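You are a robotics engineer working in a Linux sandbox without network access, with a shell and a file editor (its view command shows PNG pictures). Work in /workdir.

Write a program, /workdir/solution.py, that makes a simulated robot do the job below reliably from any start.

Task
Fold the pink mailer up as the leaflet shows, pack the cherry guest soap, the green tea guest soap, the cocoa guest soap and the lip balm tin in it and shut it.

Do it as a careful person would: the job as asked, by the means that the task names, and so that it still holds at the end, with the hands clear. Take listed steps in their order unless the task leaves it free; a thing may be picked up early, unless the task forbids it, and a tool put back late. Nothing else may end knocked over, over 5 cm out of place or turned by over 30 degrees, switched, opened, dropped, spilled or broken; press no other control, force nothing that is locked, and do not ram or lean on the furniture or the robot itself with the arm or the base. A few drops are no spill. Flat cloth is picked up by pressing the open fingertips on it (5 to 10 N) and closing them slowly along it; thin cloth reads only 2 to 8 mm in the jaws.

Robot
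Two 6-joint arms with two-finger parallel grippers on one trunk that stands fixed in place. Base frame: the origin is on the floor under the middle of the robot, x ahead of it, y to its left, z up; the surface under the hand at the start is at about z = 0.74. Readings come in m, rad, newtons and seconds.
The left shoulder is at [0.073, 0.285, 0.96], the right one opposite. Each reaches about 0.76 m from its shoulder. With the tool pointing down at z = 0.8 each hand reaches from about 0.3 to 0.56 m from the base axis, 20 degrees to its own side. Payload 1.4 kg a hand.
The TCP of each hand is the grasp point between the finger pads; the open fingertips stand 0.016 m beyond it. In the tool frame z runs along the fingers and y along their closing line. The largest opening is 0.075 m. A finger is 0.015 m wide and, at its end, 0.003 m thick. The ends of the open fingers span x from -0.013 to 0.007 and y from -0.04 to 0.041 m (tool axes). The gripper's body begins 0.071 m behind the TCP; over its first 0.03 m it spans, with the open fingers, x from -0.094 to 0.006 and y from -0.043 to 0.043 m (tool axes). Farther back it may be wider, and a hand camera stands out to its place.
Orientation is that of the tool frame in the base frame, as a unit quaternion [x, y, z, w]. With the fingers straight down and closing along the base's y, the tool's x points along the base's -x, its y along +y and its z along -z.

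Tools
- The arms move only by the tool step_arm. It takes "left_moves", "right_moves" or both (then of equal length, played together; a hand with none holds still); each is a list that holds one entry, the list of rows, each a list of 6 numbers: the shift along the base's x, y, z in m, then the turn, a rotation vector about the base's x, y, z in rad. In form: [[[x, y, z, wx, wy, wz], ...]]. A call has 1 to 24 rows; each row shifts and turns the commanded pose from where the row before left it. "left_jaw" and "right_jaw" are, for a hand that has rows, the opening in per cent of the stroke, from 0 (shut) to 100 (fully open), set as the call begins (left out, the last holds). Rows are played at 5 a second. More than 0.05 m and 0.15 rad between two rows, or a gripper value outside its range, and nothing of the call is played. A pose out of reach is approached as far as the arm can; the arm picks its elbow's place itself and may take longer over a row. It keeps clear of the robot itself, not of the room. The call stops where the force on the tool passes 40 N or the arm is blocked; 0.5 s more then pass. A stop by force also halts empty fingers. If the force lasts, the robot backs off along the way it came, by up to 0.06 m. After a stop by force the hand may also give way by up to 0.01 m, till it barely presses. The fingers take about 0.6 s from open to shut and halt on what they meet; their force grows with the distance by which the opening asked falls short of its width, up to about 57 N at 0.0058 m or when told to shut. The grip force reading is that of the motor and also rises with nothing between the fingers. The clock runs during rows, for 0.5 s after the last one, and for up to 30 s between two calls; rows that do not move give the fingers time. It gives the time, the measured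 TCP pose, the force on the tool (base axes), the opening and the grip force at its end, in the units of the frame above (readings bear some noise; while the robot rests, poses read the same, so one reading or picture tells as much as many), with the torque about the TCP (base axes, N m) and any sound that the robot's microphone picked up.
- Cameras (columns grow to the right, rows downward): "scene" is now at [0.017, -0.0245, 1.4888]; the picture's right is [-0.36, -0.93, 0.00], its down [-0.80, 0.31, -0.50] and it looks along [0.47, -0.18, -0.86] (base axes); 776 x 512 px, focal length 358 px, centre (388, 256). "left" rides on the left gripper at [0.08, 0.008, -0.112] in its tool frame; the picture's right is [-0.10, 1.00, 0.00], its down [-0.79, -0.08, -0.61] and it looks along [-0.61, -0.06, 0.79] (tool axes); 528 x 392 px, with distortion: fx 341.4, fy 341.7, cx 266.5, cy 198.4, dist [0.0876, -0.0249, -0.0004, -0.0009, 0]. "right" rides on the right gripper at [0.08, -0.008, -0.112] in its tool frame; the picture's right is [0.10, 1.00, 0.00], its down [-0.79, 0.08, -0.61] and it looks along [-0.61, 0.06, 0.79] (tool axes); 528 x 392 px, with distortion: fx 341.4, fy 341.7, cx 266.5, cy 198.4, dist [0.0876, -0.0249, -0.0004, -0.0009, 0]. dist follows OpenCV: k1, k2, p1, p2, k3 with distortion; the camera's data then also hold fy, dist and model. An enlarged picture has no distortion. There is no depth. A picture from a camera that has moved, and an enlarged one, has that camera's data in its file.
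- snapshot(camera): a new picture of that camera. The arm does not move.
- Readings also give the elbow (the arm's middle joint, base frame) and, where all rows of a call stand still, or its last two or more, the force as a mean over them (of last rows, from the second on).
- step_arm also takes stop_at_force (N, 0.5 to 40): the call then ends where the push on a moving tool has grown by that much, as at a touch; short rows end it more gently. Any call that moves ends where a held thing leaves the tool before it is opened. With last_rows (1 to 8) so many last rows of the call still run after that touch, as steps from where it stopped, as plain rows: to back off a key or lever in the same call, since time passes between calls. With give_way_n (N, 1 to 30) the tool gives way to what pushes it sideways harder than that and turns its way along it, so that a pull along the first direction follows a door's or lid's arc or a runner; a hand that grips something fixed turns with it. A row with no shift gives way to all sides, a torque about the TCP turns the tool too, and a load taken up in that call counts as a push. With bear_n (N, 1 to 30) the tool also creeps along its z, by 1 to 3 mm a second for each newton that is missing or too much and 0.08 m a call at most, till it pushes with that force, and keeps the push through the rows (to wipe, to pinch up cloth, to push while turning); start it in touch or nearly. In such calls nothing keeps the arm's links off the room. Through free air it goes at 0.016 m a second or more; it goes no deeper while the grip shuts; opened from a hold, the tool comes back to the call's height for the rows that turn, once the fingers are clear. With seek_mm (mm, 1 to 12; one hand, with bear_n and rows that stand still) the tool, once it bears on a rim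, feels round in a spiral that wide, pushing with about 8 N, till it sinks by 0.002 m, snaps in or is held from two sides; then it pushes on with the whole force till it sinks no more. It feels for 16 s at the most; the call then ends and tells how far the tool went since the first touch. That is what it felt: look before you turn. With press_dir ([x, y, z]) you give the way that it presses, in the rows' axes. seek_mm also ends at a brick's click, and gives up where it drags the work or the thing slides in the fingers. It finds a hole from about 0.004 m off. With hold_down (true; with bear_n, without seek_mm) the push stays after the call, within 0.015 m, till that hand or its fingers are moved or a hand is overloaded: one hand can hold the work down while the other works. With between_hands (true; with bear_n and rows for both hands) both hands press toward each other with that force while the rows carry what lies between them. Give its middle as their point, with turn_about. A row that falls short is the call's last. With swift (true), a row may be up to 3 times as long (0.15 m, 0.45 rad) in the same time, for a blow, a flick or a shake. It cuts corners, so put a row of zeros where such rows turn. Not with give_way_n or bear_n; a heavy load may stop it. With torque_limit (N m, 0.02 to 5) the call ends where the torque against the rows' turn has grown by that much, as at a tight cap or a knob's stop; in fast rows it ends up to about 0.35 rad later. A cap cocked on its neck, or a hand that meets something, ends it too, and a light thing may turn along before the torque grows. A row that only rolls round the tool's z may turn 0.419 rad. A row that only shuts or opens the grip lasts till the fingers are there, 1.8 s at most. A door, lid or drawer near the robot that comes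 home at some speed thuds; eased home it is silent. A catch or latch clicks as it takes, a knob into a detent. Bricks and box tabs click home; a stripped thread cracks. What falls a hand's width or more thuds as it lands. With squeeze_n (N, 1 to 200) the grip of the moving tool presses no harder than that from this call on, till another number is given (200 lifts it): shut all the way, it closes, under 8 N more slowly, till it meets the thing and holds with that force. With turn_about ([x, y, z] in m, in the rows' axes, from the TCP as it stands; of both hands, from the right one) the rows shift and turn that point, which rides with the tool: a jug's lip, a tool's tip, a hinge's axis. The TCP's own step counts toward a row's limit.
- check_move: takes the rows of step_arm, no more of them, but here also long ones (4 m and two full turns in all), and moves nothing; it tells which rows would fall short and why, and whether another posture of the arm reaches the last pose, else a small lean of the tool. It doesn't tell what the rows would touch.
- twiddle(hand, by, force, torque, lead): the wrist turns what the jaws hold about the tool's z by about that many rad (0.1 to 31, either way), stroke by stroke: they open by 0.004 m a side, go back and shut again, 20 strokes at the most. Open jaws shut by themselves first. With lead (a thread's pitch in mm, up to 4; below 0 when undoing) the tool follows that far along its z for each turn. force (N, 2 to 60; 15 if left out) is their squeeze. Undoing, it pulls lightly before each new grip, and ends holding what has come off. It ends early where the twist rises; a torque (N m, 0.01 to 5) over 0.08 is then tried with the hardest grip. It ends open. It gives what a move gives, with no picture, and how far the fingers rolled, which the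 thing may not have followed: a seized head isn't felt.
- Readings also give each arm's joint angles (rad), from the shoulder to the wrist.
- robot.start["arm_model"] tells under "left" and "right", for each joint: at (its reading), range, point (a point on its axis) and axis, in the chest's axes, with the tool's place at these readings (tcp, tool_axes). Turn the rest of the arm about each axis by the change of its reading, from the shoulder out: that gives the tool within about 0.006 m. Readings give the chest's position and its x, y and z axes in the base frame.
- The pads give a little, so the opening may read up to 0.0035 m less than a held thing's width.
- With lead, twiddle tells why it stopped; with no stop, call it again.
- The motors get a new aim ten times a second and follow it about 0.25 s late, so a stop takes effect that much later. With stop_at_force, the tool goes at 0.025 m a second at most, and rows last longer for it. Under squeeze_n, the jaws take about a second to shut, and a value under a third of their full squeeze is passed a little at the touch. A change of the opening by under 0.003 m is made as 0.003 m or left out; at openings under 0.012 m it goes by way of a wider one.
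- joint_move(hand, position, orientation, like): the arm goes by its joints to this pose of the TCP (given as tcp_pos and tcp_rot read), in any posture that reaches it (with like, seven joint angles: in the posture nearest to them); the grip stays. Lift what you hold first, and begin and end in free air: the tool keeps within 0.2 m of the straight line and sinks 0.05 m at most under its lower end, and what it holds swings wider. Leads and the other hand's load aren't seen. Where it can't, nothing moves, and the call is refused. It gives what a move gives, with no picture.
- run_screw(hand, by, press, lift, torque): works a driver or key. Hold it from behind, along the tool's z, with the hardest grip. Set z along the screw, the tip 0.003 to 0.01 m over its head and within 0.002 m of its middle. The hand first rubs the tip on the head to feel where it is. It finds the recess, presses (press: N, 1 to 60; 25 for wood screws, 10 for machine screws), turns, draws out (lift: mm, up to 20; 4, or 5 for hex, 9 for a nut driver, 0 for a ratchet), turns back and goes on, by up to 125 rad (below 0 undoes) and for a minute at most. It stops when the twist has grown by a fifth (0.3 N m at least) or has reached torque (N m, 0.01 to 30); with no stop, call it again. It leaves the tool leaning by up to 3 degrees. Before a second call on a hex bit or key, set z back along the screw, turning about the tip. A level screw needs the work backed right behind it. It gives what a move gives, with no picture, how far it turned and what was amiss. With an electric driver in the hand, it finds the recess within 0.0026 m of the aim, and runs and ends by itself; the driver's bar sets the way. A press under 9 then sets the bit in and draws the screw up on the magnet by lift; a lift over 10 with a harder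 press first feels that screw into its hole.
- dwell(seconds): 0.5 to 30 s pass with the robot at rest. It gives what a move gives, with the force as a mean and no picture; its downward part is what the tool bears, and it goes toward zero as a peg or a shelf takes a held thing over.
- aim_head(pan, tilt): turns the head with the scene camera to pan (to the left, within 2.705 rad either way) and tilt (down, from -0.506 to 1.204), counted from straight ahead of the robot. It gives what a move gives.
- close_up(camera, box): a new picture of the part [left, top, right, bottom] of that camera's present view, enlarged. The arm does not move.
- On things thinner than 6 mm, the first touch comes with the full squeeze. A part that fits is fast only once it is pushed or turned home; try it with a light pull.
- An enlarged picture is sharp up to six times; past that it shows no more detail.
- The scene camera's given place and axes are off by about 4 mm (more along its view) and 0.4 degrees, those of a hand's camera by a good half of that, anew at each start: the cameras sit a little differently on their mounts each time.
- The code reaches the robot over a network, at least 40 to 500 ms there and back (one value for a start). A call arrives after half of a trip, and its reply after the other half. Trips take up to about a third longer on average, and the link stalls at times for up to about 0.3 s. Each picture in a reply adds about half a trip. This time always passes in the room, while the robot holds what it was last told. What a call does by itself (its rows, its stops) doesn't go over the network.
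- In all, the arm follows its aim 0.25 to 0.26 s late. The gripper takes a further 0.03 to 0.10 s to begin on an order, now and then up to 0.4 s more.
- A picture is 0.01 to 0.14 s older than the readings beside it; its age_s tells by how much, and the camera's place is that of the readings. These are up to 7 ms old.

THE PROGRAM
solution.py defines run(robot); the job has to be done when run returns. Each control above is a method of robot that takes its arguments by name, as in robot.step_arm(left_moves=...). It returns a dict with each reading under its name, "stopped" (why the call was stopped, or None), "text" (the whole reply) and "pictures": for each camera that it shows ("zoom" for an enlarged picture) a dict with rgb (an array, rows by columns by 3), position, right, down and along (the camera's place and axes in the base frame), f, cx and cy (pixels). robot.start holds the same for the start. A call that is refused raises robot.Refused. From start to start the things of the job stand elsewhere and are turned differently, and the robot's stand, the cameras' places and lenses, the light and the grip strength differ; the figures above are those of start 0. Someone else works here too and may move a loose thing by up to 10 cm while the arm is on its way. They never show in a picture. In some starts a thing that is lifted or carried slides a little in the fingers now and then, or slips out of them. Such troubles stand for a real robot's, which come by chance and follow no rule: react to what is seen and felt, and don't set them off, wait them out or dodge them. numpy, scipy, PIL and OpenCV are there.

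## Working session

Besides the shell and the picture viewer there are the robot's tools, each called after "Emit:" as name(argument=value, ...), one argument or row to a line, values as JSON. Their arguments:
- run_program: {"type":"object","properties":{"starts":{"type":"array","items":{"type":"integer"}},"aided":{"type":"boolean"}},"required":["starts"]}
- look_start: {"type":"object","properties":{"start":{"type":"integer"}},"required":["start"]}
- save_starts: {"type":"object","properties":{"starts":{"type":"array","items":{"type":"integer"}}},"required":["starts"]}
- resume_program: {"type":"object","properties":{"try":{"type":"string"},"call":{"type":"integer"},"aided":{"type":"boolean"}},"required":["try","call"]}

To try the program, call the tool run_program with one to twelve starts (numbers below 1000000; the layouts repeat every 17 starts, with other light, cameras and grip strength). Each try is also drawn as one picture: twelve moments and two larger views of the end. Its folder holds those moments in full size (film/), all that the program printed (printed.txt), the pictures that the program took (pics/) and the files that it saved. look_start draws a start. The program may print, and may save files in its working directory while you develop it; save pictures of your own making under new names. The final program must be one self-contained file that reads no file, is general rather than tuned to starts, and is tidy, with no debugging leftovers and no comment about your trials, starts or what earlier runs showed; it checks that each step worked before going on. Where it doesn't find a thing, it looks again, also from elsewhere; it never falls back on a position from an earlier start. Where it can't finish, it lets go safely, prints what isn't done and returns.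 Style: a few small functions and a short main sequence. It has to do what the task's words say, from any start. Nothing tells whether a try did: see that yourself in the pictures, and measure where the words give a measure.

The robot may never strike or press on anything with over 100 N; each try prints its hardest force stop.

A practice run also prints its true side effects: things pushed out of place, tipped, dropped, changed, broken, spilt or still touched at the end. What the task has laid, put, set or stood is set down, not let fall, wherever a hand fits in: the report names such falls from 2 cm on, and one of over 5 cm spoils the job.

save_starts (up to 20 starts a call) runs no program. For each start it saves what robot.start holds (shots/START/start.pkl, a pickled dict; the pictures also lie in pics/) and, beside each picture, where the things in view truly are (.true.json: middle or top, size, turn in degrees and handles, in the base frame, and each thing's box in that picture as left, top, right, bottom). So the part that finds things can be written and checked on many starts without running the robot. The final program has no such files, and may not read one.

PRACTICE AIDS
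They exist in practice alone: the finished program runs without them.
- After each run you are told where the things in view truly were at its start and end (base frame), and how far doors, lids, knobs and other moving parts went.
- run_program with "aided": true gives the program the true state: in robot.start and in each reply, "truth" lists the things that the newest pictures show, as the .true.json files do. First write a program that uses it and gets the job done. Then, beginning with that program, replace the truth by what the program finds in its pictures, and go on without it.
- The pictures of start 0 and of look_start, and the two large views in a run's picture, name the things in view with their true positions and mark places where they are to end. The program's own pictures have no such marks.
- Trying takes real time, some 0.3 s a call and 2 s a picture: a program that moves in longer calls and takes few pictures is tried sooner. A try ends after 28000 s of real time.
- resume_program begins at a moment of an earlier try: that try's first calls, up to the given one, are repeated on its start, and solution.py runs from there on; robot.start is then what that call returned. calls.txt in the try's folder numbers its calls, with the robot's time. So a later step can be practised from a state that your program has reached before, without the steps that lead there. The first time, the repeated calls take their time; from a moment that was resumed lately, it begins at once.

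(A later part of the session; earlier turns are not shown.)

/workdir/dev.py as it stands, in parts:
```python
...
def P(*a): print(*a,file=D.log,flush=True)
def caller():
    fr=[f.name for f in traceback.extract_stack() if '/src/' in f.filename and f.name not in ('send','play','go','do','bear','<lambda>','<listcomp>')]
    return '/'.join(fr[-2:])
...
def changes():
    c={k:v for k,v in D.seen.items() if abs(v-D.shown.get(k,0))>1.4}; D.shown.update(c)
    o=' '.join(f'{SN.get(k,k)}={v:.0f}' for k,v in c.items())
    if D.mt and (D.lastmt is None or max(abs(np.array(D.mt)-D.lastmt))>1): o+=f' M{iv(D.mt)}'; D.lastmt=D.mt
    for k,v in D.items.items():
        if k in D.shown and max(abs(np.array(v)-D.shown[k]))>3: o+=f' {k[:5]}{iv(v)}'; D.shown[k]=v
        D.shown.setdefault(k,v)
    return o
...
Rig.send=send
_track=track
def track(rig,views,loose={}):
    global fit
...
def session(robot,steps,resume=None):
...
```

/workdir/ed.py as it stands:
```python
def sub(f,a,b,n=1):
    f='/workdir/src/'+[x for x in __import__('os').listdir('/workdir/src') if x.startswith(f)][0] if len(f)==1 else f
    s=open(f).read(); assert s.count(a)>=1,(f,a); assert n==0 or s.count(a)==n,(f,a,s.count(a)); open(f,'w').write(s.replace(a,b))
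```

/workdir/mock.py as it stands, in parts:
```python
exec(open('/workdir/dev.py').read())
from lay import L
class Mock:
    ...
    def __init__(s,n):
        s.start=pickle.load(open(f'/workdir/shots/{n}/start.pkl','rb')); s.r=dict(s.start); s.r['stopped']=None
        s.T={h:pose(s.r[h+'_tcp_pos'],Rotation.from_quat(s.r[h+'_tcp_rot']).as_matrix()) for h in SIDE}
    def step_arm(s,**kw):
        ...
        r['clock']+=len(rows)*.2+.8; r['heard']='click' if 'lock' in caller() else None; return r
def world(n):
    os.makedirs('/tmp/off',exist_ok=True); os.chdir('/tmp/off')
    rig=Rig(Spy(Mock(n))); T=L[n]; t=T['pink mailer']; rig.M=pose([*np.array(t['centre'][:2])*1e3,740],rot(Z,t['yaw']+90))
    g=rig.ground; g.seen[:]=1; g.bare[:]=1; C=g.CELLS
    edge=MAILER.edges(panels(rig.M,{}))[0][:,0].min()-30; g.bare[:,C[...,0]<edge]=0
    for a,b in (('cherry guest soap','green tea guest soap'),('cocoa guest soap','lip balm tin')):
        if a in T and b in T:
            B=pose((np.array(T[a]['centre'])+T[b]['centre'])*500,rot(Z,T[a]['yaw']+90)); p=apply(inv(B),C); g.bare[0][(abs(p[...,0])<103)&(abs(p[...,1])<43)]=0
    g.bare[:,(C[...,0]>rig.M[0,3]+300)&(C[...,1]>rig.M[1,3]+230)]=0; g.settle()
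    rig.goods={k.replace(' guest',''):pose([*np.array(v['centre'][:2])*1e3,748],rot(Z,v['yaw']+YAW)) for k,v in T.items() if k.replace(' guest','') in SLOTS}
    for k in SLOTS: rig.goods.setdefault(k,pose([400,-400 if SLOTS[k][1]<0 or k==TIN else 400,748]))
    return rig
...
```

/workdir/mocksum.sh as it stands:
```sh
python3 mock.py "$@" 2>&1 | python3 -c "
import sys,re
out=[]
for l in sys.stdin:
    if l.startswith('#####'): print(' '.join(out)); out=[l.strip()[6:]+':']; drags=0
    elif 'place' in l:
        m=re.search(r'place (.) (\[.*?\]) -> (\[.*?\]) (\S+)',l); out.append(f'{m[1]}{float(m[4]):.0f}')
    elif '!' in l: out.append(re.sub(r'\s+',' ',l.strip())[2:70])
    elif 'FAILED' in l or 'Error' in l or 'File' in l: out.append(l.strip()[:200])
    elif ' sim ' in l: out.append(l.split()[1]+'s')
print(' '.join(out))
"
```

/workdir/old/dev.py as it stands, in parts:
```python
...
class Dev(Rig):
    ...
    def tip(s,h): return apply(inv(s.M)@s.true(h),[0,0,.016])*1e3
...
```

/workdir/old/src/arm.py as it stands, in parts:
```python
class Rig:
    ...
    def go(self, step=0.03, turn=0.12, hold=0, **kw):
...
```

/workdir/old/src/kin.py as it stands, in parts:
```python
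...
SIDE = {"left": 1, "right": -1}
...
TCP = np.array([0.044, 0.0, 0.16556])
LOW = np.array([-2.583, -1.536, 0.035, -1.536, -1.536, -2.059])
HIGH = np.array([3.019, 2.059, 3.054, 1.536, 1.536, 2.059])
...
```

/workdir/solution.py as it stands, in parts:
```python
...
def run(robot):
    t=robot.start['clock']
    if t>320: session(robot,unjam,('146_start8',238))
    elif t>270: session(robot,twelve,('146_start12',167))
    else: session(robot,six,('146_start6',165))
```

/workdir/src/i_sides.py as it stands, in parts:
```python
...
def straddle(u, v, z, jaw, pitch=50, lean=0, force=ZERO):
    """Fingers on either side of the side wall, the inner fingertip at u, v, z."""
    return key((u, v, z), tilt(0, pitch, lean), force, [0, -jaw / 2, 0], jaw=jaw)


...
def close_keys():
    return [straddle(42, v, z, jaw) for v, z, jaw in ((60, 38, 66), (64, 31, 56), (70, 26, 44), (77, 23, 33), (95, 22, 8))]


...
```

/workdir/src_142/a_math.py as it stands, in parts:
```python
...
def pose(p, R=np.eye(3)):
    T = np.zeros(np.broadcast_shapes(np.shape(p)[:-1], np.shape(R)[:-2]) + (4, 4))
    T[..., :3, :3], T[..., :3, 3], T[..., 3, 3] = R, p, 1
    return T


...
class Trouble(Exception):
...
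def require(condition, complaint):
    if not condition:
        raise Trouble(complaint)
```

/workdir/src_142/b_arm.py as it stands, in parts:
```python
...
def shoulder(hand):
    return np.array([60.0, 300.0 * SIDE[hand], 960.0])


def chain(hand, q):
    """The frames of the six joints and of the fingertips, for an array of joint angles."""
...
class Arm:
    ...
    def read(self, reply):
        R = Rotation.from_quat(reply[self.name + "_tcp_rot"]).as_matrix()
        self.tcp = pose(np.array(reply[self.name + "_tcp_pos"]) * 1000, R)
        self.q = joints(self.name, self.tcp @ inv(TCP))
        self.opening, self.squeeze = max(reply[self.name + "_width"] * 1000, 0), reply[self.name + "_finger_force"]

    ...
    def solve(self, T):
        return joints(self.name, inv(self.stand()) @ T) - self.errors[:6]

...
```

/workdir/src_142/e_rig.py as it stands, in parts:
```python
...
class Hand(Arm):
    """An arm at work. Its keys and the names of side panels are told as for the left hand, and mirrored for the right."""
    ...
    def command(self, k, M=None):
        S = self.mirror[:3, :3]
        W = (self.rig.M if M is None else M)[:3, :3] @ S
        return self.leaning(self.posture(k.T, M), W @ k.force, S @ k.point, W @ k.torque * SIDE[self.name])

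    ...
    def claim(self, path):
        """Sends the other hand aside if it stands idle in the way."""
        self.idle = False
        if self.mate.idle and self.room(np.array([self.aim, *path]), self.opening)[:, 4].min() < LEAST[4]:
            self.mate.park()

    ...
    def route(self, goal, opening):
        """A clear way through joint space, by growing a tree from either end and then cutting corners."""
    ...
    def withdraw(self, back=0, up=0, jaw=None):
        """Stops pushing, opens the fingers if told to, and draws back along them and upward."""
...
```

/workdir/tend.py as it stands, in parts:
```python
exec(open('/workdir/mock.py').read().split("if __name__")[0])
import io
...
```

```bash
cd /workdir && cp -r src src_146 && cat ed.py && cat > p1.py <<'EOF'
from ed import sub
sub('e','''        try:
            self.reply = self.robot.step_arm(**options)
        except self.robot.Refused as refusal:
            raise Trouble(f"a move was refused: {refusal}")
        self.heard += self.reply.get("heard") or ""
        stopped = self.reply["stopped"]
        for hand in self.hands.values():
            hand.read(self.reply)
            hand.aim = hand.q if stopped else aims.get(hand, [hand.aim])[-1]
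        return stopped
''','''        stopped = self.call(self.robot.step_arm, **options)
        cut = re.search(r"row (\\d+): the arm would meet", self.reply["text"])
        if not stopped:
            for hand, path in aims.items():
                hand.aim = [hand.aim, *path][int(cut[1]) - 1 if cut else -1]
        return stopped
''')
sub('e','''    def send(self, aims, **options):
''','''    def call(self, control, **options):
        """Calls a control that moves, takes in its readings, and tells why it was stopped: then the arms rest where they are."""
        try:
            self.reply = control(**options)
        except self.robot.Refused as refusal:
            raise Trouble(f"a move was refused: {refusal}")
        self.heard += self.reply.get("heard") or ""
        for hand in self.hands.values():
            hand.read(self.reply)
            if self.reply["stopped"]:
                hand.aim = hand.q
        return self.reply["stopped"]

    def send(self, aims, **options):
''')
sub('e','''        """Goes through free air; briskly, unless it carries something."""
        pace = dict(step=75, turn=0.27, swift=True, rest=1) if not self.fetched else {}
        self.claim([goal])
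        for q in self.route(goal, max(jaw or 0, self.opening)):
            self.go(q, jaw=jaw, **pace)
''','''        """Goes through free air: gently if it carries something, else the more briskly the more room there is."""
        opening = max(jaw or 0, self.opening)
        self.claim([goal])
        for q in self.route(goal, opening):
            rows = np.array(self.rows([q], 12, 0.045))
            room = self.room(rows, opening, {}, touching=False)[:, 1:].min(1)
            ticks = np.cumsum(1 / np.clip(room // 11, 2, 2 if self.fetched else 6)) // 1
            self.go(*rows[:-1][np.diff(ticks) > 0], q, jaw=jaw, step=85, turn=0.31, swift=not self.fetched, rest=1)
            require(abs(self.aim - q).max() < 0.03, f"the {self.name} hand is held up by the other arm")
        if abs((self.aim - self.q) / FRICTION).max() > 4.5:
            self.renew_aim()

    def renew_aim(self):
        """Gives the aim as an absolute pose, since rows only add to the robot's own command."""
        T = chain(self.name, self.aim)[6] @ TCP
        self.rig.call(self.rig.robot.joint_move, hand=self.name, position=(T[:3, 3] / 1000).tolist(),
                      orientation=Rotation.from_matrix(T[:3, :3]).as_quat().tolist(), like=self.rig.reply[self.name + "_joint angles"])
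''')
sub('e','np.array([6, 15, 22, 18, 12.0])','np.array([6, 15, 28, 18, 12.0])')
sub('e','''    def withdraw(self, back=0, up=0, jaw=None):
        """Stops pushing, opens the fingers if told to, and draws back along them and upward."""''','''    def withdraw(self, back=0, up=0, aside=0, jaw=None):
        """Stops pushing, opens the fingers if told to, slides to its own side, and draws back along the fingers and upward."""''')
sub('e','''        T = pose(up * Z) @ self.tip() @ pose(-back * Z)
        q = self.solve(pose(np.outer([0, 0.02, 0.05, 0.1], shoulder(self.name) - T[:3, 3])) @ T)
        self.go(self.q, np.clip(q[np.argmax(q[:, 2] > LOW[2] + 0.1)], LOW, HIGH))''','''        path, beside = [self.q], pose(aside * SIDE[self.name] * self.rig.M[:3, 1]) @ self.tip()
        for T in [beside] * bool(aside) + [pose(up * Z) @ beside @ pose(-back * Z)]:
            q = self.solve(pose(np.outer([0, 0.02, 0.05, 0.1], shoulder(self.name) - T[:3, 3])) @ T)
            path.append(np.clip(q[np.argmax(q[:, 2] > LOW[2] + 0.1)], LOW, HIGH))
        self.go(*path)''')
sub('i','mate.withdraw(jaw=30, back=55)','mate.withdraw(jaw=30, aside=45, back=55)')
sub('g','jaw=max(hand.opening, 40)','jaw=max(hand.opening + 15, 40)')
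sub('i','''(20, 92, 103, 3, 1), (20, 73, 90, 2, 3), (20, 62, 80, 1, 4), (20, 54, 65, 0, 3), (40, 54, 52, 0, 2))]''','''(20, 92, 103, 3, 1), (20, 74, 90, 2, 3), (20, 64, 80, 1, 4), (20, 57, 65, 0, 3), (40, 57, 52, 0, 2))]''')
sub('i','''def close_keys():
    return [straddle(42, v, z, jaw) for v, z, jaw in ((60, 38, 66), (64, 31, 56), (70, 26, 44), (77, 23, 33), (95, 22, 8))]''','''def close_keys(lean=18):
    return [straddle(42, v, z, jaw, 50, part * lean) for v, z, jaw, part in (
        (62, 38, 66, 0.55), (66, 33, 56, 1), (71, 29, 44, 0.85), (78, 25, 33, 0.45), (95, 22, 8, 0))]''')
sub('i','''    """Rolls the inner wall over the ears and down, and brings the fingers together round the double wall."""''','''    """Rolls the inner wall over the ears and down, and brings the fingers together round the double wall.
    If they jam on the inner wall's edge, they open and come again, leaning further."""''')
sub('i','''    *keys, last = close_keys()
    for k in keys:
        hand.do(k, keep=1, jaw=k.jaw, step=8)
    hand.do(last, keep=0.5, jaw=last.jaw, step=6, rest=4, squeeze_n=200)
''','''    for lean in (18, 26, 32):
        *closing, last = close_keys(lean)
        for k in closing:
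            hand.do(k, keep=1, jaw=k.jaw, step=8)
        if hand.opening < 44:
            return hand.do(last, keep=0.5, jaw=last.jaw, step=6, rest=4, squeeze_n=200)
        hand.go(hand.q, jaw=75, rest=3)
        hand.do(keys[-1], step=10)
    raise Trouble(f"the {hand.name} inner wall jams")
''')
EOF
python3 p1.py && python3 - <<'EOF'
import re
s=open('/workdir/mock.py').read()
s=s.replace("def world(n):","    def joint_move(s,**kw): P('   ! joint_move',caller()); return s.r\ndef world(n):")
s=s.replace("s.r['stopped']=None","s.r['stopped']=None; s.r['text']=''")
open('/workdir/mock.py','w').write(s)
s=open('/workdir/dev.py').read()
s=s.replace("_track=track\n","""_renew=Hand.renew_aim
def renew(s):
    a=np.degrees(s.aim-s.q); _renew(s); P('   RENEW',s.name[0],caller(),a,np.degrees(s.aim-s.q),changes())
Hand.renew_aim=renew
_track=track
""")
open('/workdir/dev.py','w').write(s)
EOF
time bash mocksum.sh 12 6 8 4 13
```

```text
def sub(f,a,b,n=1):
    f='/workdir/src/'+[x for x in __import__('os').listdir('/workdir/src') if x.startswith(f)][0] if len(f)==1 else f
    s=open(f).read(); assert s.count(a)>=1,(f,a); assert n==0 or s.count(a)==n,(f,a,s.count(a)); open(f,'w').write(s.replace(a,b))

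12: l2 r3 l2 r5 l1 r8 r1 r3 tight right stand_walls/prop_walls [41 125 21 99 10] l2 r0 l1 r1 605s
6: l2 r26 l2 r24 l2 r24 l0 r24 r10 r6 l2 r1 l1338 r2 649s
8: l2 r3 l2 r3 l2 r3 l1 r3 l0 r7 r1 r3 l2 r1 l4 r1 657s
4: l2 r8 l0 r11 r1 r6 tight right stand_walls/prop_walls [35 119 21 99 10] tight left prop_walls/stand_lid [12 258 -5 99 99] l2 r1 l1 r1 606s
13: l2 r13 l2 r9 l0 r14 r1 r3 l2 r0 l12 r1 637s
real	1m44.262s
user	2m17.876s
sys	0m7.693s
```

```bash
cd /workdir && cat > build.sh <<'EOF'
# builds the self-contained program
cat src/*.py > solution.py && python3 -m py_compile solution.py && wc solution.py
EOF
cat > devmode.sh <<'EOF'
printf "exec(open('/workdir/dev.py').read())\ndef run(robot): session(robot,whole)\n" > solution.py
EOF
bash build.sh; python3 -m pyflakes solution.py 2>&1 | head; head -c 300 solution.py; cat src/j_goods.py src/k_lid.py
```

```text
 1868 12040 90005 solution.py
python3.13: No module named pyflakes
import re
from collections import namedtuple

import cv2
import numpy as np
from scipy.optimize import least_squares
from scipy.spatial.transform import Rotation

X, Y, Z = np.eye(3)
ZERO = np.zeros(3)
SIDE = {"left": 1, "right": -1}
OTHER = {"left": "right", "right": "left"}
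TABLE = 740.0


def spi

# The goods: their place on the box's floor, and their colour and its spread as red, blue and light of a view.
TIN = "lip balm tin"
SLOTS = {"cherry soap": (29, 44), "green tea soap": (-21, 10), "cocoa soap": (29, -44), TIN: (-22, -52)}
COLOURS = {"cherry soap": [(0.47, 0.14, -0.1), (0.11, 0.15, 0.8)], "green tea soap": [(-0.14, -0.51, 0.1), (0.25, 0.25, 0.9)],
           "cocoa soap": [(0.34, -0.21, -0.6), (0.13, 0.1, 0.55)], TIN: [(0.85, 0.3, -0.75), (0.4, 0.28, 0.75)]}
BAND = [(0.06, -0.05, 0.3), (0.14, 0.14, 0.65)]
BOARD, THICK = 8, 18
PLAN = grid(np.arange(150, 800, 2.5), np.arange(-750, 750, 2.5), [TABLE + THICK]).reshape(260, 600, 3)
PATCH = 2.5 * grid(np.arange(-20, 21), np.arange(-20, 21), [0]).reshape(41, 41, 3)


def likeness(view, colour):
    d = sum(((image - middle) / spread) ** 2 for image, middle, spread in zip((view.red, view.blue, view.light), *colour))
    return 1 / (1 + d * d)


def average(image, *zones):
    """For each place, a sum of the image's means over zones around it, each given with its factor."""
    return cv2.filter2D(image, -1, np.float32(sum(factor * zone / zone.sum() for factor, zone in zones)))


def soap_scores(own, band, yaw):
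    """How much each place, seen from above, is like the middle of a soap with its white band."""
    u, v, _ = abs(PATCH @ rot(Z, yaw)).transpose(2, 0, 1)
    r = np.maximum(u - 31, v - 21)
    ring, ends, middle = ramp(r, 2, 5) * (r < 11), ramp(r, 1.2, -1.2) * ramp(u, 12, 15), ramp(r, 1.2, -1.2) * ramp(u, 15, 12)
    scores = average(own, (1, ends), (-1, ring)), average(band, (1, middle), (-0.7, ring), (-0.5, ends))
    return np.minimum(*scores) + 0.3 * np.maximum(*scores)


def tin_scores(own, white):
    """The same for the tin: a red disc within a bright rim."""
    r = norm(PATCH)
    rings = np.array([[average(white, (1, ramp(norm(PATCH - rot(Z, a) @ X * radius), 2.6, 0))) for a in range(0, 360, 30)]
                      for radius in (17.5, 13, 23)])
    rim = ramp(rings[0] - rings[1:].max(0), 0, 0.25).mean(0)
    return np.maximum(average(own, (1, ramp(r, 17, 15)), (-2, ramp(r, 18, 21) * (r < 27))), 0) + 1.2 * rim - 0.2


def spot(name, views, level):
    """Where the pictures show this thing best, if it lies so high above the table: the middle of its underside, and a score."""
    sums = np.zeros((3, *PLAN.shape[:2]), np.float32)
    for view in views:
        points = apply(inv(view.C), PLAN + level * Z)
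        weight = view.sample(view.free, points) * (points[..., 2] > 60) * (view.f * (view.C[2, 3] - TABLE) / norm(points) ** 2) ** 2
        white = view.light - view.red if name == TIN else likeness(view, BAND)
        sums += weight * [view.sample(image, points) for image in (likeness(view, COLOURS[name]), white, view.free)]
    images, yaws = sums[:2] / (sums[2] + 0.01), [0] if name == TIN else range(0, 180, 6)
    scores = np.array([tin_scores(*images) if name == TIN else soap_scores(*images, yaw) for yaw in yaws])
    k, i, j = np.unravel_index(scores.argmax(), scores.shape)
    return pose(PLAN[i, j] + (level - THICK) * Z, rot(Z, yaws[k])), scores.max()


def in_box(rig, T):
    return (abs((inv(rig.M) @ T)[:2, 3]) < [55, 88]).all()


def sight(rig, name, view):
    """Notes the thing's place if the view shows it: on its board, on the bare table or in the box."""
    T, score = spot(name, [view], BOARD)
    around = apply(inv(view.C) @ T, [[rot(Z, a) @ [37, 0, -4] for a in range(0, 360, 20)]])
    level = CARD if in_box(rig, T) else 0 if view.sample(view.wood, around).mean() > 0.4 else BOARD
    if level != BOARD:
        T, score = spot(name, [view], level)
    if score > 0.42:
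        rig.goods[name] = T
    return score > 0.42


def find(rig, name):
    """Looks for the thing where it was seen last, then all over the table."""
    last, tried = rig.goods[name][:3, 3], []
    for target in (last, last, *sorted(grid([330, 480], [-440, -220, 0, 220, 440], [TABLE]), key=lambda p: norm(p - last))):
        hand = rig.hands["left" if target[1] > rig.M[1, 3] / 2 else "right"]
        if sight(rig, name, view_from(hand, target, avoid=tried)):
            return
        tried = [hand.q]
    raise Trouble(f"the {name} is not found")


def pack_keys(hand, name):
    """Keys to hover before the thing, take it, lift it, hold it over its slot and lay it there; and their cost.
    The jaws close across a soap, and in the box from front to back."""
    rig = hand.rig
    yaw, pitch, way, lean = np.radians(grid(range(0, 360, 20 if name == TIN else 180), range(-20, 41, 5), (-90, 90), range(0, 25, 6)).T)
    grip = pose(5 * Z, turns(1, -pitch) @ DOWN)
    taken = Key(hand.local(rig.goods[name] @ pose(ZERO, turns(2, yaw)) @ grip), ZERO, ZERO, ZERO, 70, {})
    slot = pose([*SLOTS[name], CARD] + np.outer(18 * np.sin(lean), Z), turns(1, -lean) @ turns(2, way))
    laid = Key(hand.local(rig.M @ slot @ grip), ZERO, ZERO, ZERO, 42, {})
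    cost = 4 * lean + abs(pitch - 0.1) + 0.3 * norm(hand.posture(backed(taken, 55).T) - hand.q)
    return hand.choose([backed(taken, 55), taken, backed(taken, up=85), backed(laid, up=90), laid], cost, mates=())[::2]


def pick(hand, name, width):
    """Takes and lifts the thing after a close look; returns the key that lays it in its slot as it is held."""
    for attempt in range(4):
        hover, taken, lifted, _, laid = pack_keys(hand, name)[0]
        if attempt and norm((hand.posture(hover.T) - hand.aim) * WEIGHTS) < 0.4:
            break
        hand.travel(hand.posture(hover.T), hover.jaw)
        require(attempt < 3 and sight(hand.rig, name, look(hand.rig, hand)), f"the {name} is not where it was")
    hand.do(backed(taken, 24), keep=0.5, step=20)
    hand.do(taken, keep=1, step=10)
    hand.go(jaw=0, rest=5, squeeze_n=15)
    require(abs(hand.opening - width) < 3.5, f"the {name} is not gripped")
    laid = laid._replace(T=laid.T @ pose((inv(taken.T) @ hand.place())[:3, 3] * [1, 0, 1]), jaw=None)
    hand.fetched = hand.command(lifted), hand.command(taken)
    hand.do(lifted, keep=1)
    return laid


def pack(rig, name):
    hand, width = min(rig.hands.values(), key=lambda hand: pack_keys(hand, name)[1]), 37 if name == TIN else 41.5
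    laid = pick(hand, name, width)
    arrive(hand, backed(laid, up=90))
    for up, keep in ((35, 0.5), (10, 1)):
        require(abs(hand.opening - width) < 5, f"the {name} has slipped out")
        hand.do(backed(laid, up=up), keep=keep, step=20)
    hand.do(laid._replace(force=-2 * Z), keep=1, step=5)
    hand.go(jaw=width + 9, rest=2)
    hand.fetched, rig.goods[name] = None, rig.M @ pose([*SLOTS[name], CARD])
    hand.do(backed(laid, 35), backed(laid, 35, 70), keep=0.7)
    hand.idle = True
    if not sight(rig, name, look(rig, hand)):
        find(rig, name)
    require(in_box(rig, rig.goods[name]), f"the {name} is not in the box")


def put_back(hand):
    """Sets what the hand still carries down where it was taken."""
    above, down = hand.fetched
    if hand.opening > 30:
        hand.travel(above)
        hand.go(down, step=12)
    hand.fetched = None


def pack_goods(rig):
    for name in SLOTS:
        if name not in rig.packed:
            find(rig, name)
            if not in_box(rig, rig.goods[name]):
                pack(rig, name)
            rig.packed.append(name)


TUCK_GRIPS = grid([283], [-25, 0, 25], range(170, 241, 10), [1, -1])
TUCK_GRIPS = pinch(TUCK_GRIPS[:, :2], *TUCK_GRIPS[:, 2:].T)
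TUCK_FOLD = [dict(tuck=tuck, lid=lid) for tuck, lid in ((8, 0), (35, 2), (60, 3), (85, 3))]


def hold_tuck(hand, states):
    """Takes the tuck from above and presses the box down through the upright lid."""
    if hand.held != "tuck":
        take(hand, "tuck", TUCK_GRIPS, states)
    hand.bear(carry(hand, -9 * Z, **states[0]))
    hand.expect(**states[0])


def fold_wing(hand):
    """Overfolds a wing so far that it stays just short of square, and will rub on the side wall."""
    for last in (142, 151, 160):
        first = hand.angle("wing")
        push_round(hand, "wing", [(angle, 189, 91.4 + out, push, off, 0) for angle, out, push, off in (
            (first, 44, 0, 10), (first + 22, 44, 2.5, 0), (max(55, first + 30), 44, 2.5, 0), (max(88, first + 40), 44, 2.5, 0),
            (122, 42, 2, 0), (last, 40, 2, 0))], 4)
        inspect(hand, wing=20)
        if hand.angle("wing") > 77:
            return
    raise Trouble(f"the {hand.name} wing does not stay in")


def fold_tuck(hand):
    """Bends the tuck forward and holds it so that its crease sets."""
    hand.bearing = None
    hand.do(*[carry(hand, [1.5, 0, -6], -130 * Y, 32 * Z, **state) for state in TUCK_FOLD[1:]], step=20, rest=12)
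    hand.do(carry(hand, tuck=50, lid=0), step=20)
    hand.expect(tuck=50, lid=0)
    let_go(hand)


def vee(lid, tuck, pitch, along, more, down):
    """One finger behind the lid and one on the tuck, this far along it: they squeeze the two to a wedge and carry it."""
    def way(angle):
        return rot(-Y, angle) @ Z

    top, out = np.array([64, 0, 64.8]) + 123.7 * way(lid), along * way(lid + tuck) + 1.5 * way(lid + tuck - 90)
    across = way(90 + pitch)
    jaw = max((out @ way(lid + 90) + 1.5) / (across @ way(lid + 90)), out @ across + 1.5) + more
    return key(top + out - across * jaw / 2, tilt(-90, pitch), [-0.3 * down * (lid > 5), 0, -down], jaw=jaw, lid=lid, tuck=tuck)


def closing_keys(lid=0, tuck=0):
    """The tuck is bent back just enough for its edge to pass inside the front wall: its spring is what keeps the lid shut."""
    return [vee(max(a, lid), max(b, tuck), *row) for a, b, *row in (
        (0, 52, 18, 42, 14, 0), (0, 90, 16, 42, 18, 2), (3, 118, 14, 44, 18, 4), (7, 122, 16, 44, 8, 3), (16, 124, 20, 44, 0, 3),
        (28, 124, 20, 44, 0, 3), (40, 124, 22, 42, 0, 3), (52, 124, 26, 38, 0, 3), (60, 124, 28, 32, 0, 3), (67, 116, 28, 26, 0, 3),
        (75, 112, 20, 22, 0, 3))]


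def pressing_keys():
    return [key((u, 0, z), tilt(-90, 8), -down * Z, 30 * Y, jaw=60, lid=85, tuck=92)
            for u, z, down in ((-30, 95, 0), (-36, 80, 3), (-36, 66, 6), (-36, 66, 14))]


def shut_lid(hand):
    """Leads the lid down, unless the tuck is in already, and holds it shut while its crease sets."""
    lid = hand.angle("lid")
    keys = (closing_keys(lid, hand.angle("tuck")) if lid < 70 else []) + pressing_keys()
    arrive(hand, backed(keys[0], 22)._replace(jaw=42))
    for k in keys:
        hand.do(k, jaw=k.jaw, step=12, rest=35 if k is keys[-1] else 1, squeeze_n=200)
    hand.expect(lid=88, tuck=90, wing=90)
    hand.mate.expect(wing=90)
    hand.withdraw(up=70)
    inspect(hand, lid=20)
    require(hand.angle("lid") > 84, "the lid does not stay shut")


def lid_cost(hand):
    return worry(np.min([hand.room(hand.posture(k.T), k.jaw, mates=()) for k in closing_keys()], 0))


def end_jobs(closer):
    """What both hands do at the folded box, and what this one does to shut it."""
    def at_tuck(hand, state, v, heading):
        return hand, Key(hand.panel("tuck", **state) @ pinch((283, v), heading, -1), ZERO, ZERO, ZERO, 3, {})

    return [(hand, key((29, 44, z), tilt(-90, 20, 0))) for hand in (closer, closer.mate) for z in (8, 100)] + \
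           [at_tuck(closer, state, 0, 195) for state in TUCK_FOLD[::3]] + [at_tuck(closer.mate, TUCK_FOLD[0], 25, 225)] + \
           [(closer, k) for k in closing_keys()[::3]]


def close_box(rig):
    closer = min(rig.hands.values(), key=lid_cost)
    for hand in (closer, closer.mate):
        if hand.angle("wing") < 75 and hand.angle("lid") < 30:
            if hand.held:
                let_go(hand)
            hand.park()
            hold_tuck(hand.mate, TUCK_FOLD if hand.mate is closer else TUCK_FOLD[:1])
            fold_wing(hand)
    if closer.mate.held:
        let_go(closer.mate)
    closer.mate.park()
    if closer.angle("tuck") < 35 and closer.angle("lid") < 30:
        hold_tuck(closer, TUCK_FOLD)
        fold_tuck(closer)
    shut_lid(closer)
```

Emit:
run_program(
  starts=[204,205],
)

```text
start 204: the program ran to its end; ended at 713 s after 467 calls; force stops 0; side effects: none; picture: runs/153_start204/film.png
truly, at the start (base frame, m): pink mailer middle [0.461, -0.183, 0.741], turned -96.0 degrees; cherry guest soap middle [0.39, 0.135, 0.757], turned -88.0 degrees; pink mailer inside top [0.465, -0.183, 0.743], turned -96.0 degrees; green tea guest soap middle [0.489, 0.139, 0.757], turned -88.0 degrees; cocoa guest soap middle [0.352, -0.506, 0.757], turned -110.0 degrees; lip balm tin middle [0.446, -0.54, 0.757], turned -110.0 degrees; pink mailer left front ear middle [0.38, -0.045, 0.741], turned to -0.0 degrees (shut 90.0, open 0.0); pink mailer right front ear middle [0.354, -0.301, 0.741], turned to -0.0 degrees (shut 90.0, open 0.0); pink mailer front wall middle [0.366, -0.173, 0.741], turned to 0.0 degrees (shut 90.0, open 0.0); pink mailer left outer wall middle [0.474, -0.048, 0.741], turned to 0.0 degrees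 (shut 90.0, open 0.0); pink mailer left wall top middle [0.478, -0.014, 0.741], turned to 0.0 degrees (shut 90.0, open 0.0); pink mailer right outer wall middle [0.448, -0.317, 0.741], turned to 0.0 degrees (shut 90.0, open 0.0); pink mailer left inner wall middle [0.481, 0.021, 0.741], turned to 0.0 degrees (shut 90.0, open 0.0); pink mailer right wall top middle [0.444, -0.352, 0.741], turned to 0.0 degrees (shut 90.0, open 0.0); order board middle [0.439, 0.137, 0.744], turned -88.0 degrees; pink mailer right inner wall middle [0.441, -0.386, 0.741], turned to 0.0 degrees (shut 90.0, open 0.0)
truly, at the end (base frame, m): pink mailer middle [0.377, -0.21, 0.741], turned -80.0 degrees; cherry guest soap middle [0.39, 0.135, 0.757], turned -88.0 degrees; pink mailer inside top [0.381, -0.209, 0.743], turned -80.0 degrees; green tea guest soap middle [0.489, 0.139, 0.757], turned -88.0 degrees; cocoa guest soap middle [0.351, -0.511, 0.757], turned -108.0 degrees; lip balm tin middle [0.446, -0.542, 0.757], turned -108.0 degrees; pink mailer right front ear middle [0.329, -0.318, 0.783], turned to 93.9 degrees (shut 90.0, open 0.0); pink mailer right lid wing middle [0.49, -0.307, 0.865], turned to 1.2 degrees (shut 90.0, open 0.0); pink mailer right back ear middle [0.437, -0.3, 0.778], turned to 90.8 degrees (shut 90.0, open 0.0); pink mailer front wall middle [0.291, -0.225, 0.762], turned to 42.1 degrees (shut 90.0, open 0.0); pink mailer right outer wall middle [0.401, -0.343, 0.742], turned to 0.0 degrees (shut 90.0, open 0.0); pink mailer right wall top middle [0.408, -0.377, 0.742], turned to 0.0 degrees (shut 90.0, open 0.0); pink mailer right inner wall middle [0.414, -0.411, 0.742], turned to -0.0 degrees (shut 90.0, open 0.0); pink mailer lid middle [0.469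, -0.193, 0.863], turned to -0.3 degrees (shut 90.0, open 0.0); pink mailer tuck flap middle [0.491, -0.189, 0.951], turned to -0.9 degrees (shut 90.0, open 0.0); pink mailer back wall middle [0.447, -0.197, 0.772], turned to 76.5 degrees (shut 90.0, open 0.0)
truly, parts that move: pink mailer left front ear turns from 90 (shut) to 0 (open) degrees: -0 at the start, -0 to 157.6 on the way, 81.1 at the end; pink mailer right front ear turns from 90 (shut) to 0 (open) degrees: -0 at the start, -0 to 161 on the way, 93.9 at the end; pink mailer front wall turns from 90 (shut) to 0 (open) degrees: 0 at the start, 0 to 89.4 on the way, 42.1 at the end; pink mailer left outer wall turns from 90 (shut) to 0 (open) degrees: 0 at the start, -0.1 to 90.5 on the way, 13 at the end; pink mailer left wall top turns from 90 (shut) to 0 (open) degrees: 0 at the start, -0.6 to 96.3 on the way, 30 at the end; pink mailer right outer wall turns from 90 (shut) to 0 (open) degrees: 0 at the start, 0 to 11.5 on the way, 0 at the end; pink mailer left inner wall turns from 90 (shut) to 0 (open) degrees: 0 at the start, 0 to 103.4 on the way, 66.3 at the end; pink mailer right wall top turns from 90 (shut) to 0 (open) degrees: 0 at the start, 0 to 0 on the way, 0 at the end
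Trouble: the left wall does not close.
Trouble: the left inner wall jams.
Trouble: the left inner wall jams.
Trouble: the left inner wall jams.
Trouble: the left wall does not close.
Not done: folding it, packing it, shutting it.

start 205: the program ran to its end; ended at 585 s after 421 calls; force stops 0; side effects: none; picture: runs/153_start205/film.png
truly, at the start (base frame, m): pink mailer middle [0.461, 0.047, 0.741], turned -68.0 degrees; cherry guest soap middle [0.43, 0.373, 0.757], turned -103.0 degrees; pink mailer inside top [0.465, 0.048, 0.743], turned -68.0 degrees; green tea guest soap middle [0.527, 0.349, 0.757], turned -103.0 degrees; cocoa guest soap middle [0.421, -0.3, 0.757], turned -90.0 degrees; lip balm tin middle [0.521, -0.3, 0.757], turned -90.0 degrees; pink mailer left inner wall middle [0.384, 0.236, 0.741], turned to 0.0 degrees (shut 90.0, open 0.0); pink mailer left wall top middle [0.397, 0.204, 0.741], turned to 0.0 degrees (shut 90.0, open 0.0); pink mailer left front ear middle [0.325, 0.131, 0.741], turned to -0.0 degrees (shut 90.0, open 0.0); pink mailer left outer wall middle [0.41, 0.172, 0.741], turned to 0.0 degrees (shut 90.0, open 0.0); pink mailer right front ear middle [0.422, -0.108, 0.741], turned to -0.0 degrees (shut 90.0, open 0.0); pink mailer front wall middle [0.373, 0.011, 0.741], turned to 0.0 degrees (shut 90.0, open 0.0); pink mailer left back ear middle [0.5, 0.201, 0.741], turned to 0.0 degrees (shut 90.0, open 0.0); pink mailer right outer wall middle [0.512, -0.078, 0.741], turned to 0.0 degrees (shut 90.0, open 0.0); order board middle [0.479, 0.361, 0.744], turned -103.0 degrees; pink mailer right wall top middle [0.525, -0.111, 0.741], turned to 0.0 degrees (shut 90.0, open 0.0)
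truly, at the end (base frame, m): pink mailer middle [0.425, 0.063, 0.741], turned -87.0 degrees; cherry guest soap middle [0.43, 0.373, 0.757], turned -103.0 degrees; pink mailer inside top [0.429, 0.063, 0.743], turned -87.0 degrees; green tea guest soap middle [0.527, 0.349, 0.757], turned -103.0 degrees; cocoa guest soap middle [0.421, -0.3, 0.757], turned -90.0 degrees; lip balm tin middle [0.521, -0.3, 0.757], turned -90.0 degrees; pink mailer left inner wall middle [0.415, 0.267, 0.742], turned to 0.0 degrees (shut 90.0, open 0.0); pink mailer left front ear middle [0.359, 0.165, 0.783], turned to 79.0 degrees (shut 90.0, open 0.0); pink mailer left wall top middle [0.416, 0.233, 0.742], turned to -0.0 degrees (shut 90.0, open 0.0); order board middle [0.479, 0.361, 0.744], turned -103.0 degrees; sample board middle [0.471, -0.3, 0.744], turned -90.0 degrees; pink mailer left outer wall middle [0.418, 0.198, 0.742], turned to 0.2 degrees (shut 90.0, open 0.0); pink mailer left lid wing middle [0.513, 0.183, 0.865], turned to 1.1 degrees (shut 90.0, open 0.0); pink mailer left back ear middle [0.463, 0.166, 0.778], turned to 88.4 degrees (shut 90.0, open 0.0); pink mailer front wall middle [0.341, 0.059, 0.766], turned to 50.9 degrees (shut 90.0, open 0.0); pink mailer right wall top middle [0.433, -0.093, 0.776], turned to 87.8 degrees (shut 90.0, open 0.0)
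truly, parts that move: pink mailer left inner wall turns from 90 (shut) to 0 (open) degrees: 0 at the start, 0 to 0 on the way, 0 at the end; pink mailer left wall top turns from 90 (shut) to 0 (open) degrees: 0 at the start, 0 to 0 on the way, -0 at the end; pink mailer left front ear turns from 90 (shut) to 0 (open) degrees: -0 at the start, -0 to 166.2 on the way, 79 at the end; pink mailer left outer wall turns from 90 (shut) to 0 (open) degrees: 0 at the start, 0 to 11.1 on the way, 0.2 at the end; pink mailer right front ear turns from 90 (shut) to 0 (open) degrees: -0 at the start, -0 to 149 on the way, 91.4 at the end; pink mailer front wall turns from 90 (shut) to 0 (open) degrees: 0 at the start, 0 to 89.4 on the way, 50.9 at the end; pink mailer left back ear turns from 90 (shut) to 0 (open) degrees: 0 at the start, -4.7 to 155.7 on the way, 88.4 at the end; pink mailer right outer wall turns from 90 (shut) to 0 (open) degrees: 0 at the start, 0 to 90.4 on the way, 28.8 at the end
Trouble: the right wall does not close.
Trouble: the right inner wall jams.
Trouble: the right inner wall jams.
Trouble: the right wall does not close.
Trouble: the right wall does not close.
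Not done: folding it, packing it, shutting it.
```

```bash
cd /workdir && ls runs/153_start204 runs/153_start204/film | head -40; head -c 1200 runs/153_start204/calls.txt; echo; grep -n "roll_over\|lock" runs/146_start8/log.txt | head -40 | cut -c1-170; echo; cat runs/152_start8/log.txt | cut -c1-170 | head -40
```

```text
runs/153_start204:
calls.txt
film
film.png
pics
printed.txt
solution.py

runs/153_start204/film:
00_0s.png
01_27s.png
02_62s.png
03_87s.png
04_129s.png
05_167s.png
06_238s.png
07_297s.png
08_414s.png
09_514s.png
10_671s.png
11_713s.png
1 0.1 s close_up
2 0.2 s close_up
3 2.5 s step_arm
4 3.7 s step_arm
5 3.8 s close_up
6 4.5 s close_up
7 6.7 s step_arm
8 6.8 s close_up
9 8.4 s step_arm
10 8.5 s close_up
11 10.3 s step_arm
12 10.4 s close_up
13 12.6 s step_arm
14 12.7 s close_up
15 14.2 s step_arm
16 14.2 s close_up
17 17.0 s step_arm
18 17.1 s close_up
19 18.8 s step_arm
20 18.9 s close_up
21 20.7 s step_arm
22 20.8 s close_up
23 23.3 s step_arm
24 23.4 s close_up
25 27.3 s step_arm
26 27.4 s close_up
27 29.9 s step_arm
28 32.9 s step_arm
29 32.9 s close_up
30 35.4 s step_arm
31 35.5 s close_up
32 37.3 s step_arm
33 37.4 s close_up
34 39.5 s step_arm
35 39.6 s close_up
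36 45.5 s step_arm
37 47.0 s step_arm
38 47.1 s close_up
39 48.6 s step_arm
40 48.7 s close_up
41 51.4 s step_arm
42 51.5 s close_up
43 53.5 s step_arm
44 53.6 s close_up
45 56.5 s step_arm
46 56.6 s close_up
47 61.7 s step_arm
48 61.8 s close_up
49 64.3 s step_arm
50 64.4 s close_up
51 67.0 s close_up
52 75.0 s step_arm
53 75.0 s close_up
54 75.2 s close_up
55 77.4 s step_arm
56 77.4 s close_up
57 77.6 s close_up
58 78.5 s step_arm
59 80.9 s step_arm
60 81.7 s step_arm
61 83.5 s step_arm
62 85.9 s step_arm
63 87.4 s step_arm
64 88.8 s step_arm
65 
160:=== 238 roll_over left t=332 real=1066
161:239 fold_side/roll_over l[17 127 100]P[-3 -1 4] lo=92 lt=16 lfe=94 li=11 lbe=104
162:240 fold_side/roll_over l[16 112 88]P[-2 -1 0] lt=45 lfe=98 li=15 lbe=106
163:241 fold_side/roll_over l[20 104 81]P[-2 -0 -1] lt=54 lfe=101 li=22
164:242 fold_side/roll_over l[16 90 61]P[-3 1 -1] lt=38 lfe=97 li=68 lbe=104
165:243 fold_side/roll_over l[31 85 48]P[0 2 -4] lo=90 lt=33 lfe=92 li=84 lbe=93
166:244 fold_side/roll_over l[41 82 38]P[1 3 -2]w66.1/2 lo=88 lt=30 lfe=89 li=91
167:245 fold_side/roll_over l[41 85 34]P[2 4 -2]w56.6/6 lt=20 rfe=88 li=105 M[369 -89 -3 0]
168:246 fold_side/roll_over l[41 87 32]P[5 4 -5]w54.7/48 lt=14 li=113 M[369 -87 -3 0]
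169:247 fold_side/roll_over l[41 89 31]P[8 3 -9]w54.0/44 li=114
170:248 fold_side/roll_over l[42 89 31]P[10 1 -11]w52.8/49 lo=90 lt=12 li=117
171:=== 248 lock left t=346 real=1118
172:249 lock/squeeze_wall l[43 87 33]P[1 -0 -2]w52.1/46 lt=10 li=119 rbe=87
173:250 lock/squeeze_wall l[44 88 33]P[0 -0 -0]w52.1/45 li=121 M[370 -85 -4 0]
174:251 lock/squeeze_wall l[44 88 32]P[-0 -0 -0]w51.7/43 lt=8
175:252 lock/squeeze_wall l[44 88 32]P[0 -0 -0]w51.7/42 li=122
176:253 lock/squeeze_wall l[44 89 32]P[-0 0 0]w51.3/42 
177:RETRY Trouble: the left wall does not close. attempt fold_box fold_side lock squeeze_wall require
188:260 park/travel l[-20 310 203]P[0 0 0]w60.8/50 lo=22 lt=4 lfe=75 li=116 lbe=78 rbe=52 lw=-1 M[324 109 -1 25] STOP stopped in row 4 (right hand): the arm was blocked; 
190:261 park/travel l[-35 343 186]P[0 0 0]w60.4/46 lo=2 lfe=77 rfe=60 li=143 lbe=88 M[322 127 2 27] STOP stopped in row 3 (right hand): the arm was blocked; the commanded
192:262 park/travel l[-48 355 185]P[0 0 0]w60.0/46 li=150 rbe=49 M[311 137 2 28] STOP stopped in row 3 (right hand): the arm was blocked; the commanded pose is now the me
194:263 park/travel l[-54 362 186]P[0 0 0]w60.0/45 lo=0 li=152 M[306 144 1 28] STOP stopped in row 3 (right hand): the arm was blocked; the commanded pose is now the meas
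195:RETRY The left hand is not clear: stopped in row 3 (right hand): the arm was blocked; the commanded pose is now the measured one. clear_hands park travel go play play
198:265 clear_hands/press_down r[18 -90 104]P[0 0 0]w2.3/52 lo=9 lt=15 rfe=75 li=139 rbe=58 M[339 106 3 25] STOP stopped in row 19 (right hand): the arm was blocked; the 
213:=== 282 roll_over left t=400 real=1353
214:283 fold_side/roll_over l[0 101 40]P[2 -2 -5] lo=10 lt=17 li=126
215:284 fold_side/roll_over l[23 99 38]P[4 -3 -8] lo=8 li=129
216:285 fold_side/roll_over l[43 92 40]P[10 -3 -12]w65.7/0 lt=19 li=133
217:286 fold_side/roll_over l[45 92 33]P[11 -3 -14]w55.9/0 lt=20 li=140 M[483 -37 -20 0]
218:287 fold_side/roll_over l[45 92 28]P[10 -3 -13]w43.7/0 li=145
219:288 fold_side/roll_over l[43 92 22]P[8 -3 -11]w32.7/0 lo=11 lt=23 li=150
220:289 fold_side/roll_over l[35 103 16]P[8 -2 -10]w7.2/0 lt=10 li=89 lbe=93
221:=== 289 lock left t=408 real=1384
222:RETRY Trouble: the left wall does not close. attempt fold_box fold_side lock squeeze_wall require
240:=== 311 roll_over left t=434 real=1493
241:312 fold_side/roll_over l[4 103 40]P[2 -3 -5] lo=10 lfe=79 li=123
242:313 fold_side/roll_over l[24 100 38]P[5 -3 -8] lt=18 li=128
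243:314 fold_side/roll_over l[46 93 43]P[8 -3 -10]w65.7/0 li=130
244:315 fold_side/roll_over l[44 93 34]P[8 -4 -10]w55.9/0 lt=20 li=140
245:316 fold_side/roll_over l[41 92 24]P[7 -3 -10]w43.7/0 lt=22 li=149

239  l[17 127 101]P[-3 -1 4] rbe=90 li=11 lt=16 rfe=90 lo=92 lbe=103 lfe=94 M[369 -93 -3 0]
240  l[16 112 88]P[-2 -1 1] li=15 lt=46 lbe=106 lfe=99
241  l[20 104 81]P[-2 -0 -1] li=22 lt=54 lfe=101
242  l[16 89 61]P[-2 1 -2] li=66 lt=39 lbe=104 lfe=97
243  l[32 86 47]P[0 2 -3] li=85 lt=32 lo=90 lbe=93 lfe=92
244  l[41 85 38]P[4 1 -7]w66.1/1 li=93 lt=29 lo=89 lfe=89 B=84
245  l[46 82 37]P[0 0 0]w55.1/5 li=99 lt=26 rfe=88 M[371 -94 -3 0] STOP stopped in row 3 (left hand): the held thing left the tool; the commanded pose is now the measured
246  l[45 85 30]P[4 1 -7]w54.3/1 li=101 M[369 -93 -3 0]
247  l[44 87 27]P[-1 5 -2]w46.0/18 li=109
248  l[45 90 26]P[-3 6 0]w38.4/35 li=113 lt=30
249  l[45 99 25]P[-1 2 -1]w15.6/33 li=122 lt=48 lo=90 lbe=90
=== 249 lock left t=349 real=642
250 lock/squeeze_wall l[46 101 25]P[0 -0 -1]w9.5/22 li=123 lt=55
251 lock/press l[42 100 22]P[0 1 -3]w8.7/18 li=120 lt=59
252 lock/press l[41 101 21]P[-0 2 -5]w8.7/18 
253 lock/press l[38 103 18]P[0 3 -8]w8.7/18 li=118 lt=62
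254 lock/press l[38 104 17]P[0 3 -7]w8.7/18 
255 lock/press l[38 103 18]P[0 2 -8]w8.7/19 li=116 lt=63
256 lock/press l[43 101 23]P[-0 1 -3]w8.7/18 
257 lock/press l[39 101 17]P[-0 2 -12]w14.8/0 li=102 lt=72
   LAG 0.18
258 lock l[47 100 26]P[-1 0 1]w14.8/1 
259 lock l[47 101 27]P[0 0 0]w8.4/52 li=111 lt=69 M[371 -94 -3 0] STOP stopped in row 2 (left hand): the held thing left the tool; the commanded pose is now the measured 
260 lock l[47 101 26]P[-0 0 0]w8.4/52 
261 lock/press l[45 101 24]P[-1 1 -5]w8.4/52 
262 lock/press l[43 102 21]P[-1 2 -7]w8.4/52 
263 lock/press l[40 104 19]P[-0 3 -9]w8.4/52 
264 lock/press l[41 104 19]P[-0 3 -8]w8.4/52 
265 lock/press l[41 104 19]P[-0 3 -9]w8.4/52 
266 lock/press l[45 101 24]P[-1 1 -5]w8.4/52 
267 lock/press l[40 100 18]P[-1 2 -12]w15.6/1 li=101 lt=72
   LAG 0.19
268 lock l[46 99 26]P[-1 1 1]w15.6/1 
   LAG 0.16
269 lock l[47 100 27]P[0 0 0]w9.1/2 li=111 lt=69 STOP stopped in row 6 (left hand): the held thing left the tool; the commanded pose is now the measured one
270 lock l[46 100 26]P[-0 0 0]w9.1/2 
   LAG 0.16
271 lock/press l[44 100 24]P[0 1 -6]w9.1/2 
272 lock/press l[43 101 22]P[-1 2 -7]w9.1/2 li=109 lt=71
273 lock/press l[41 103 19]P[0 2 -10]w9.5/3 li=100 lt=80 [click, click]
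```

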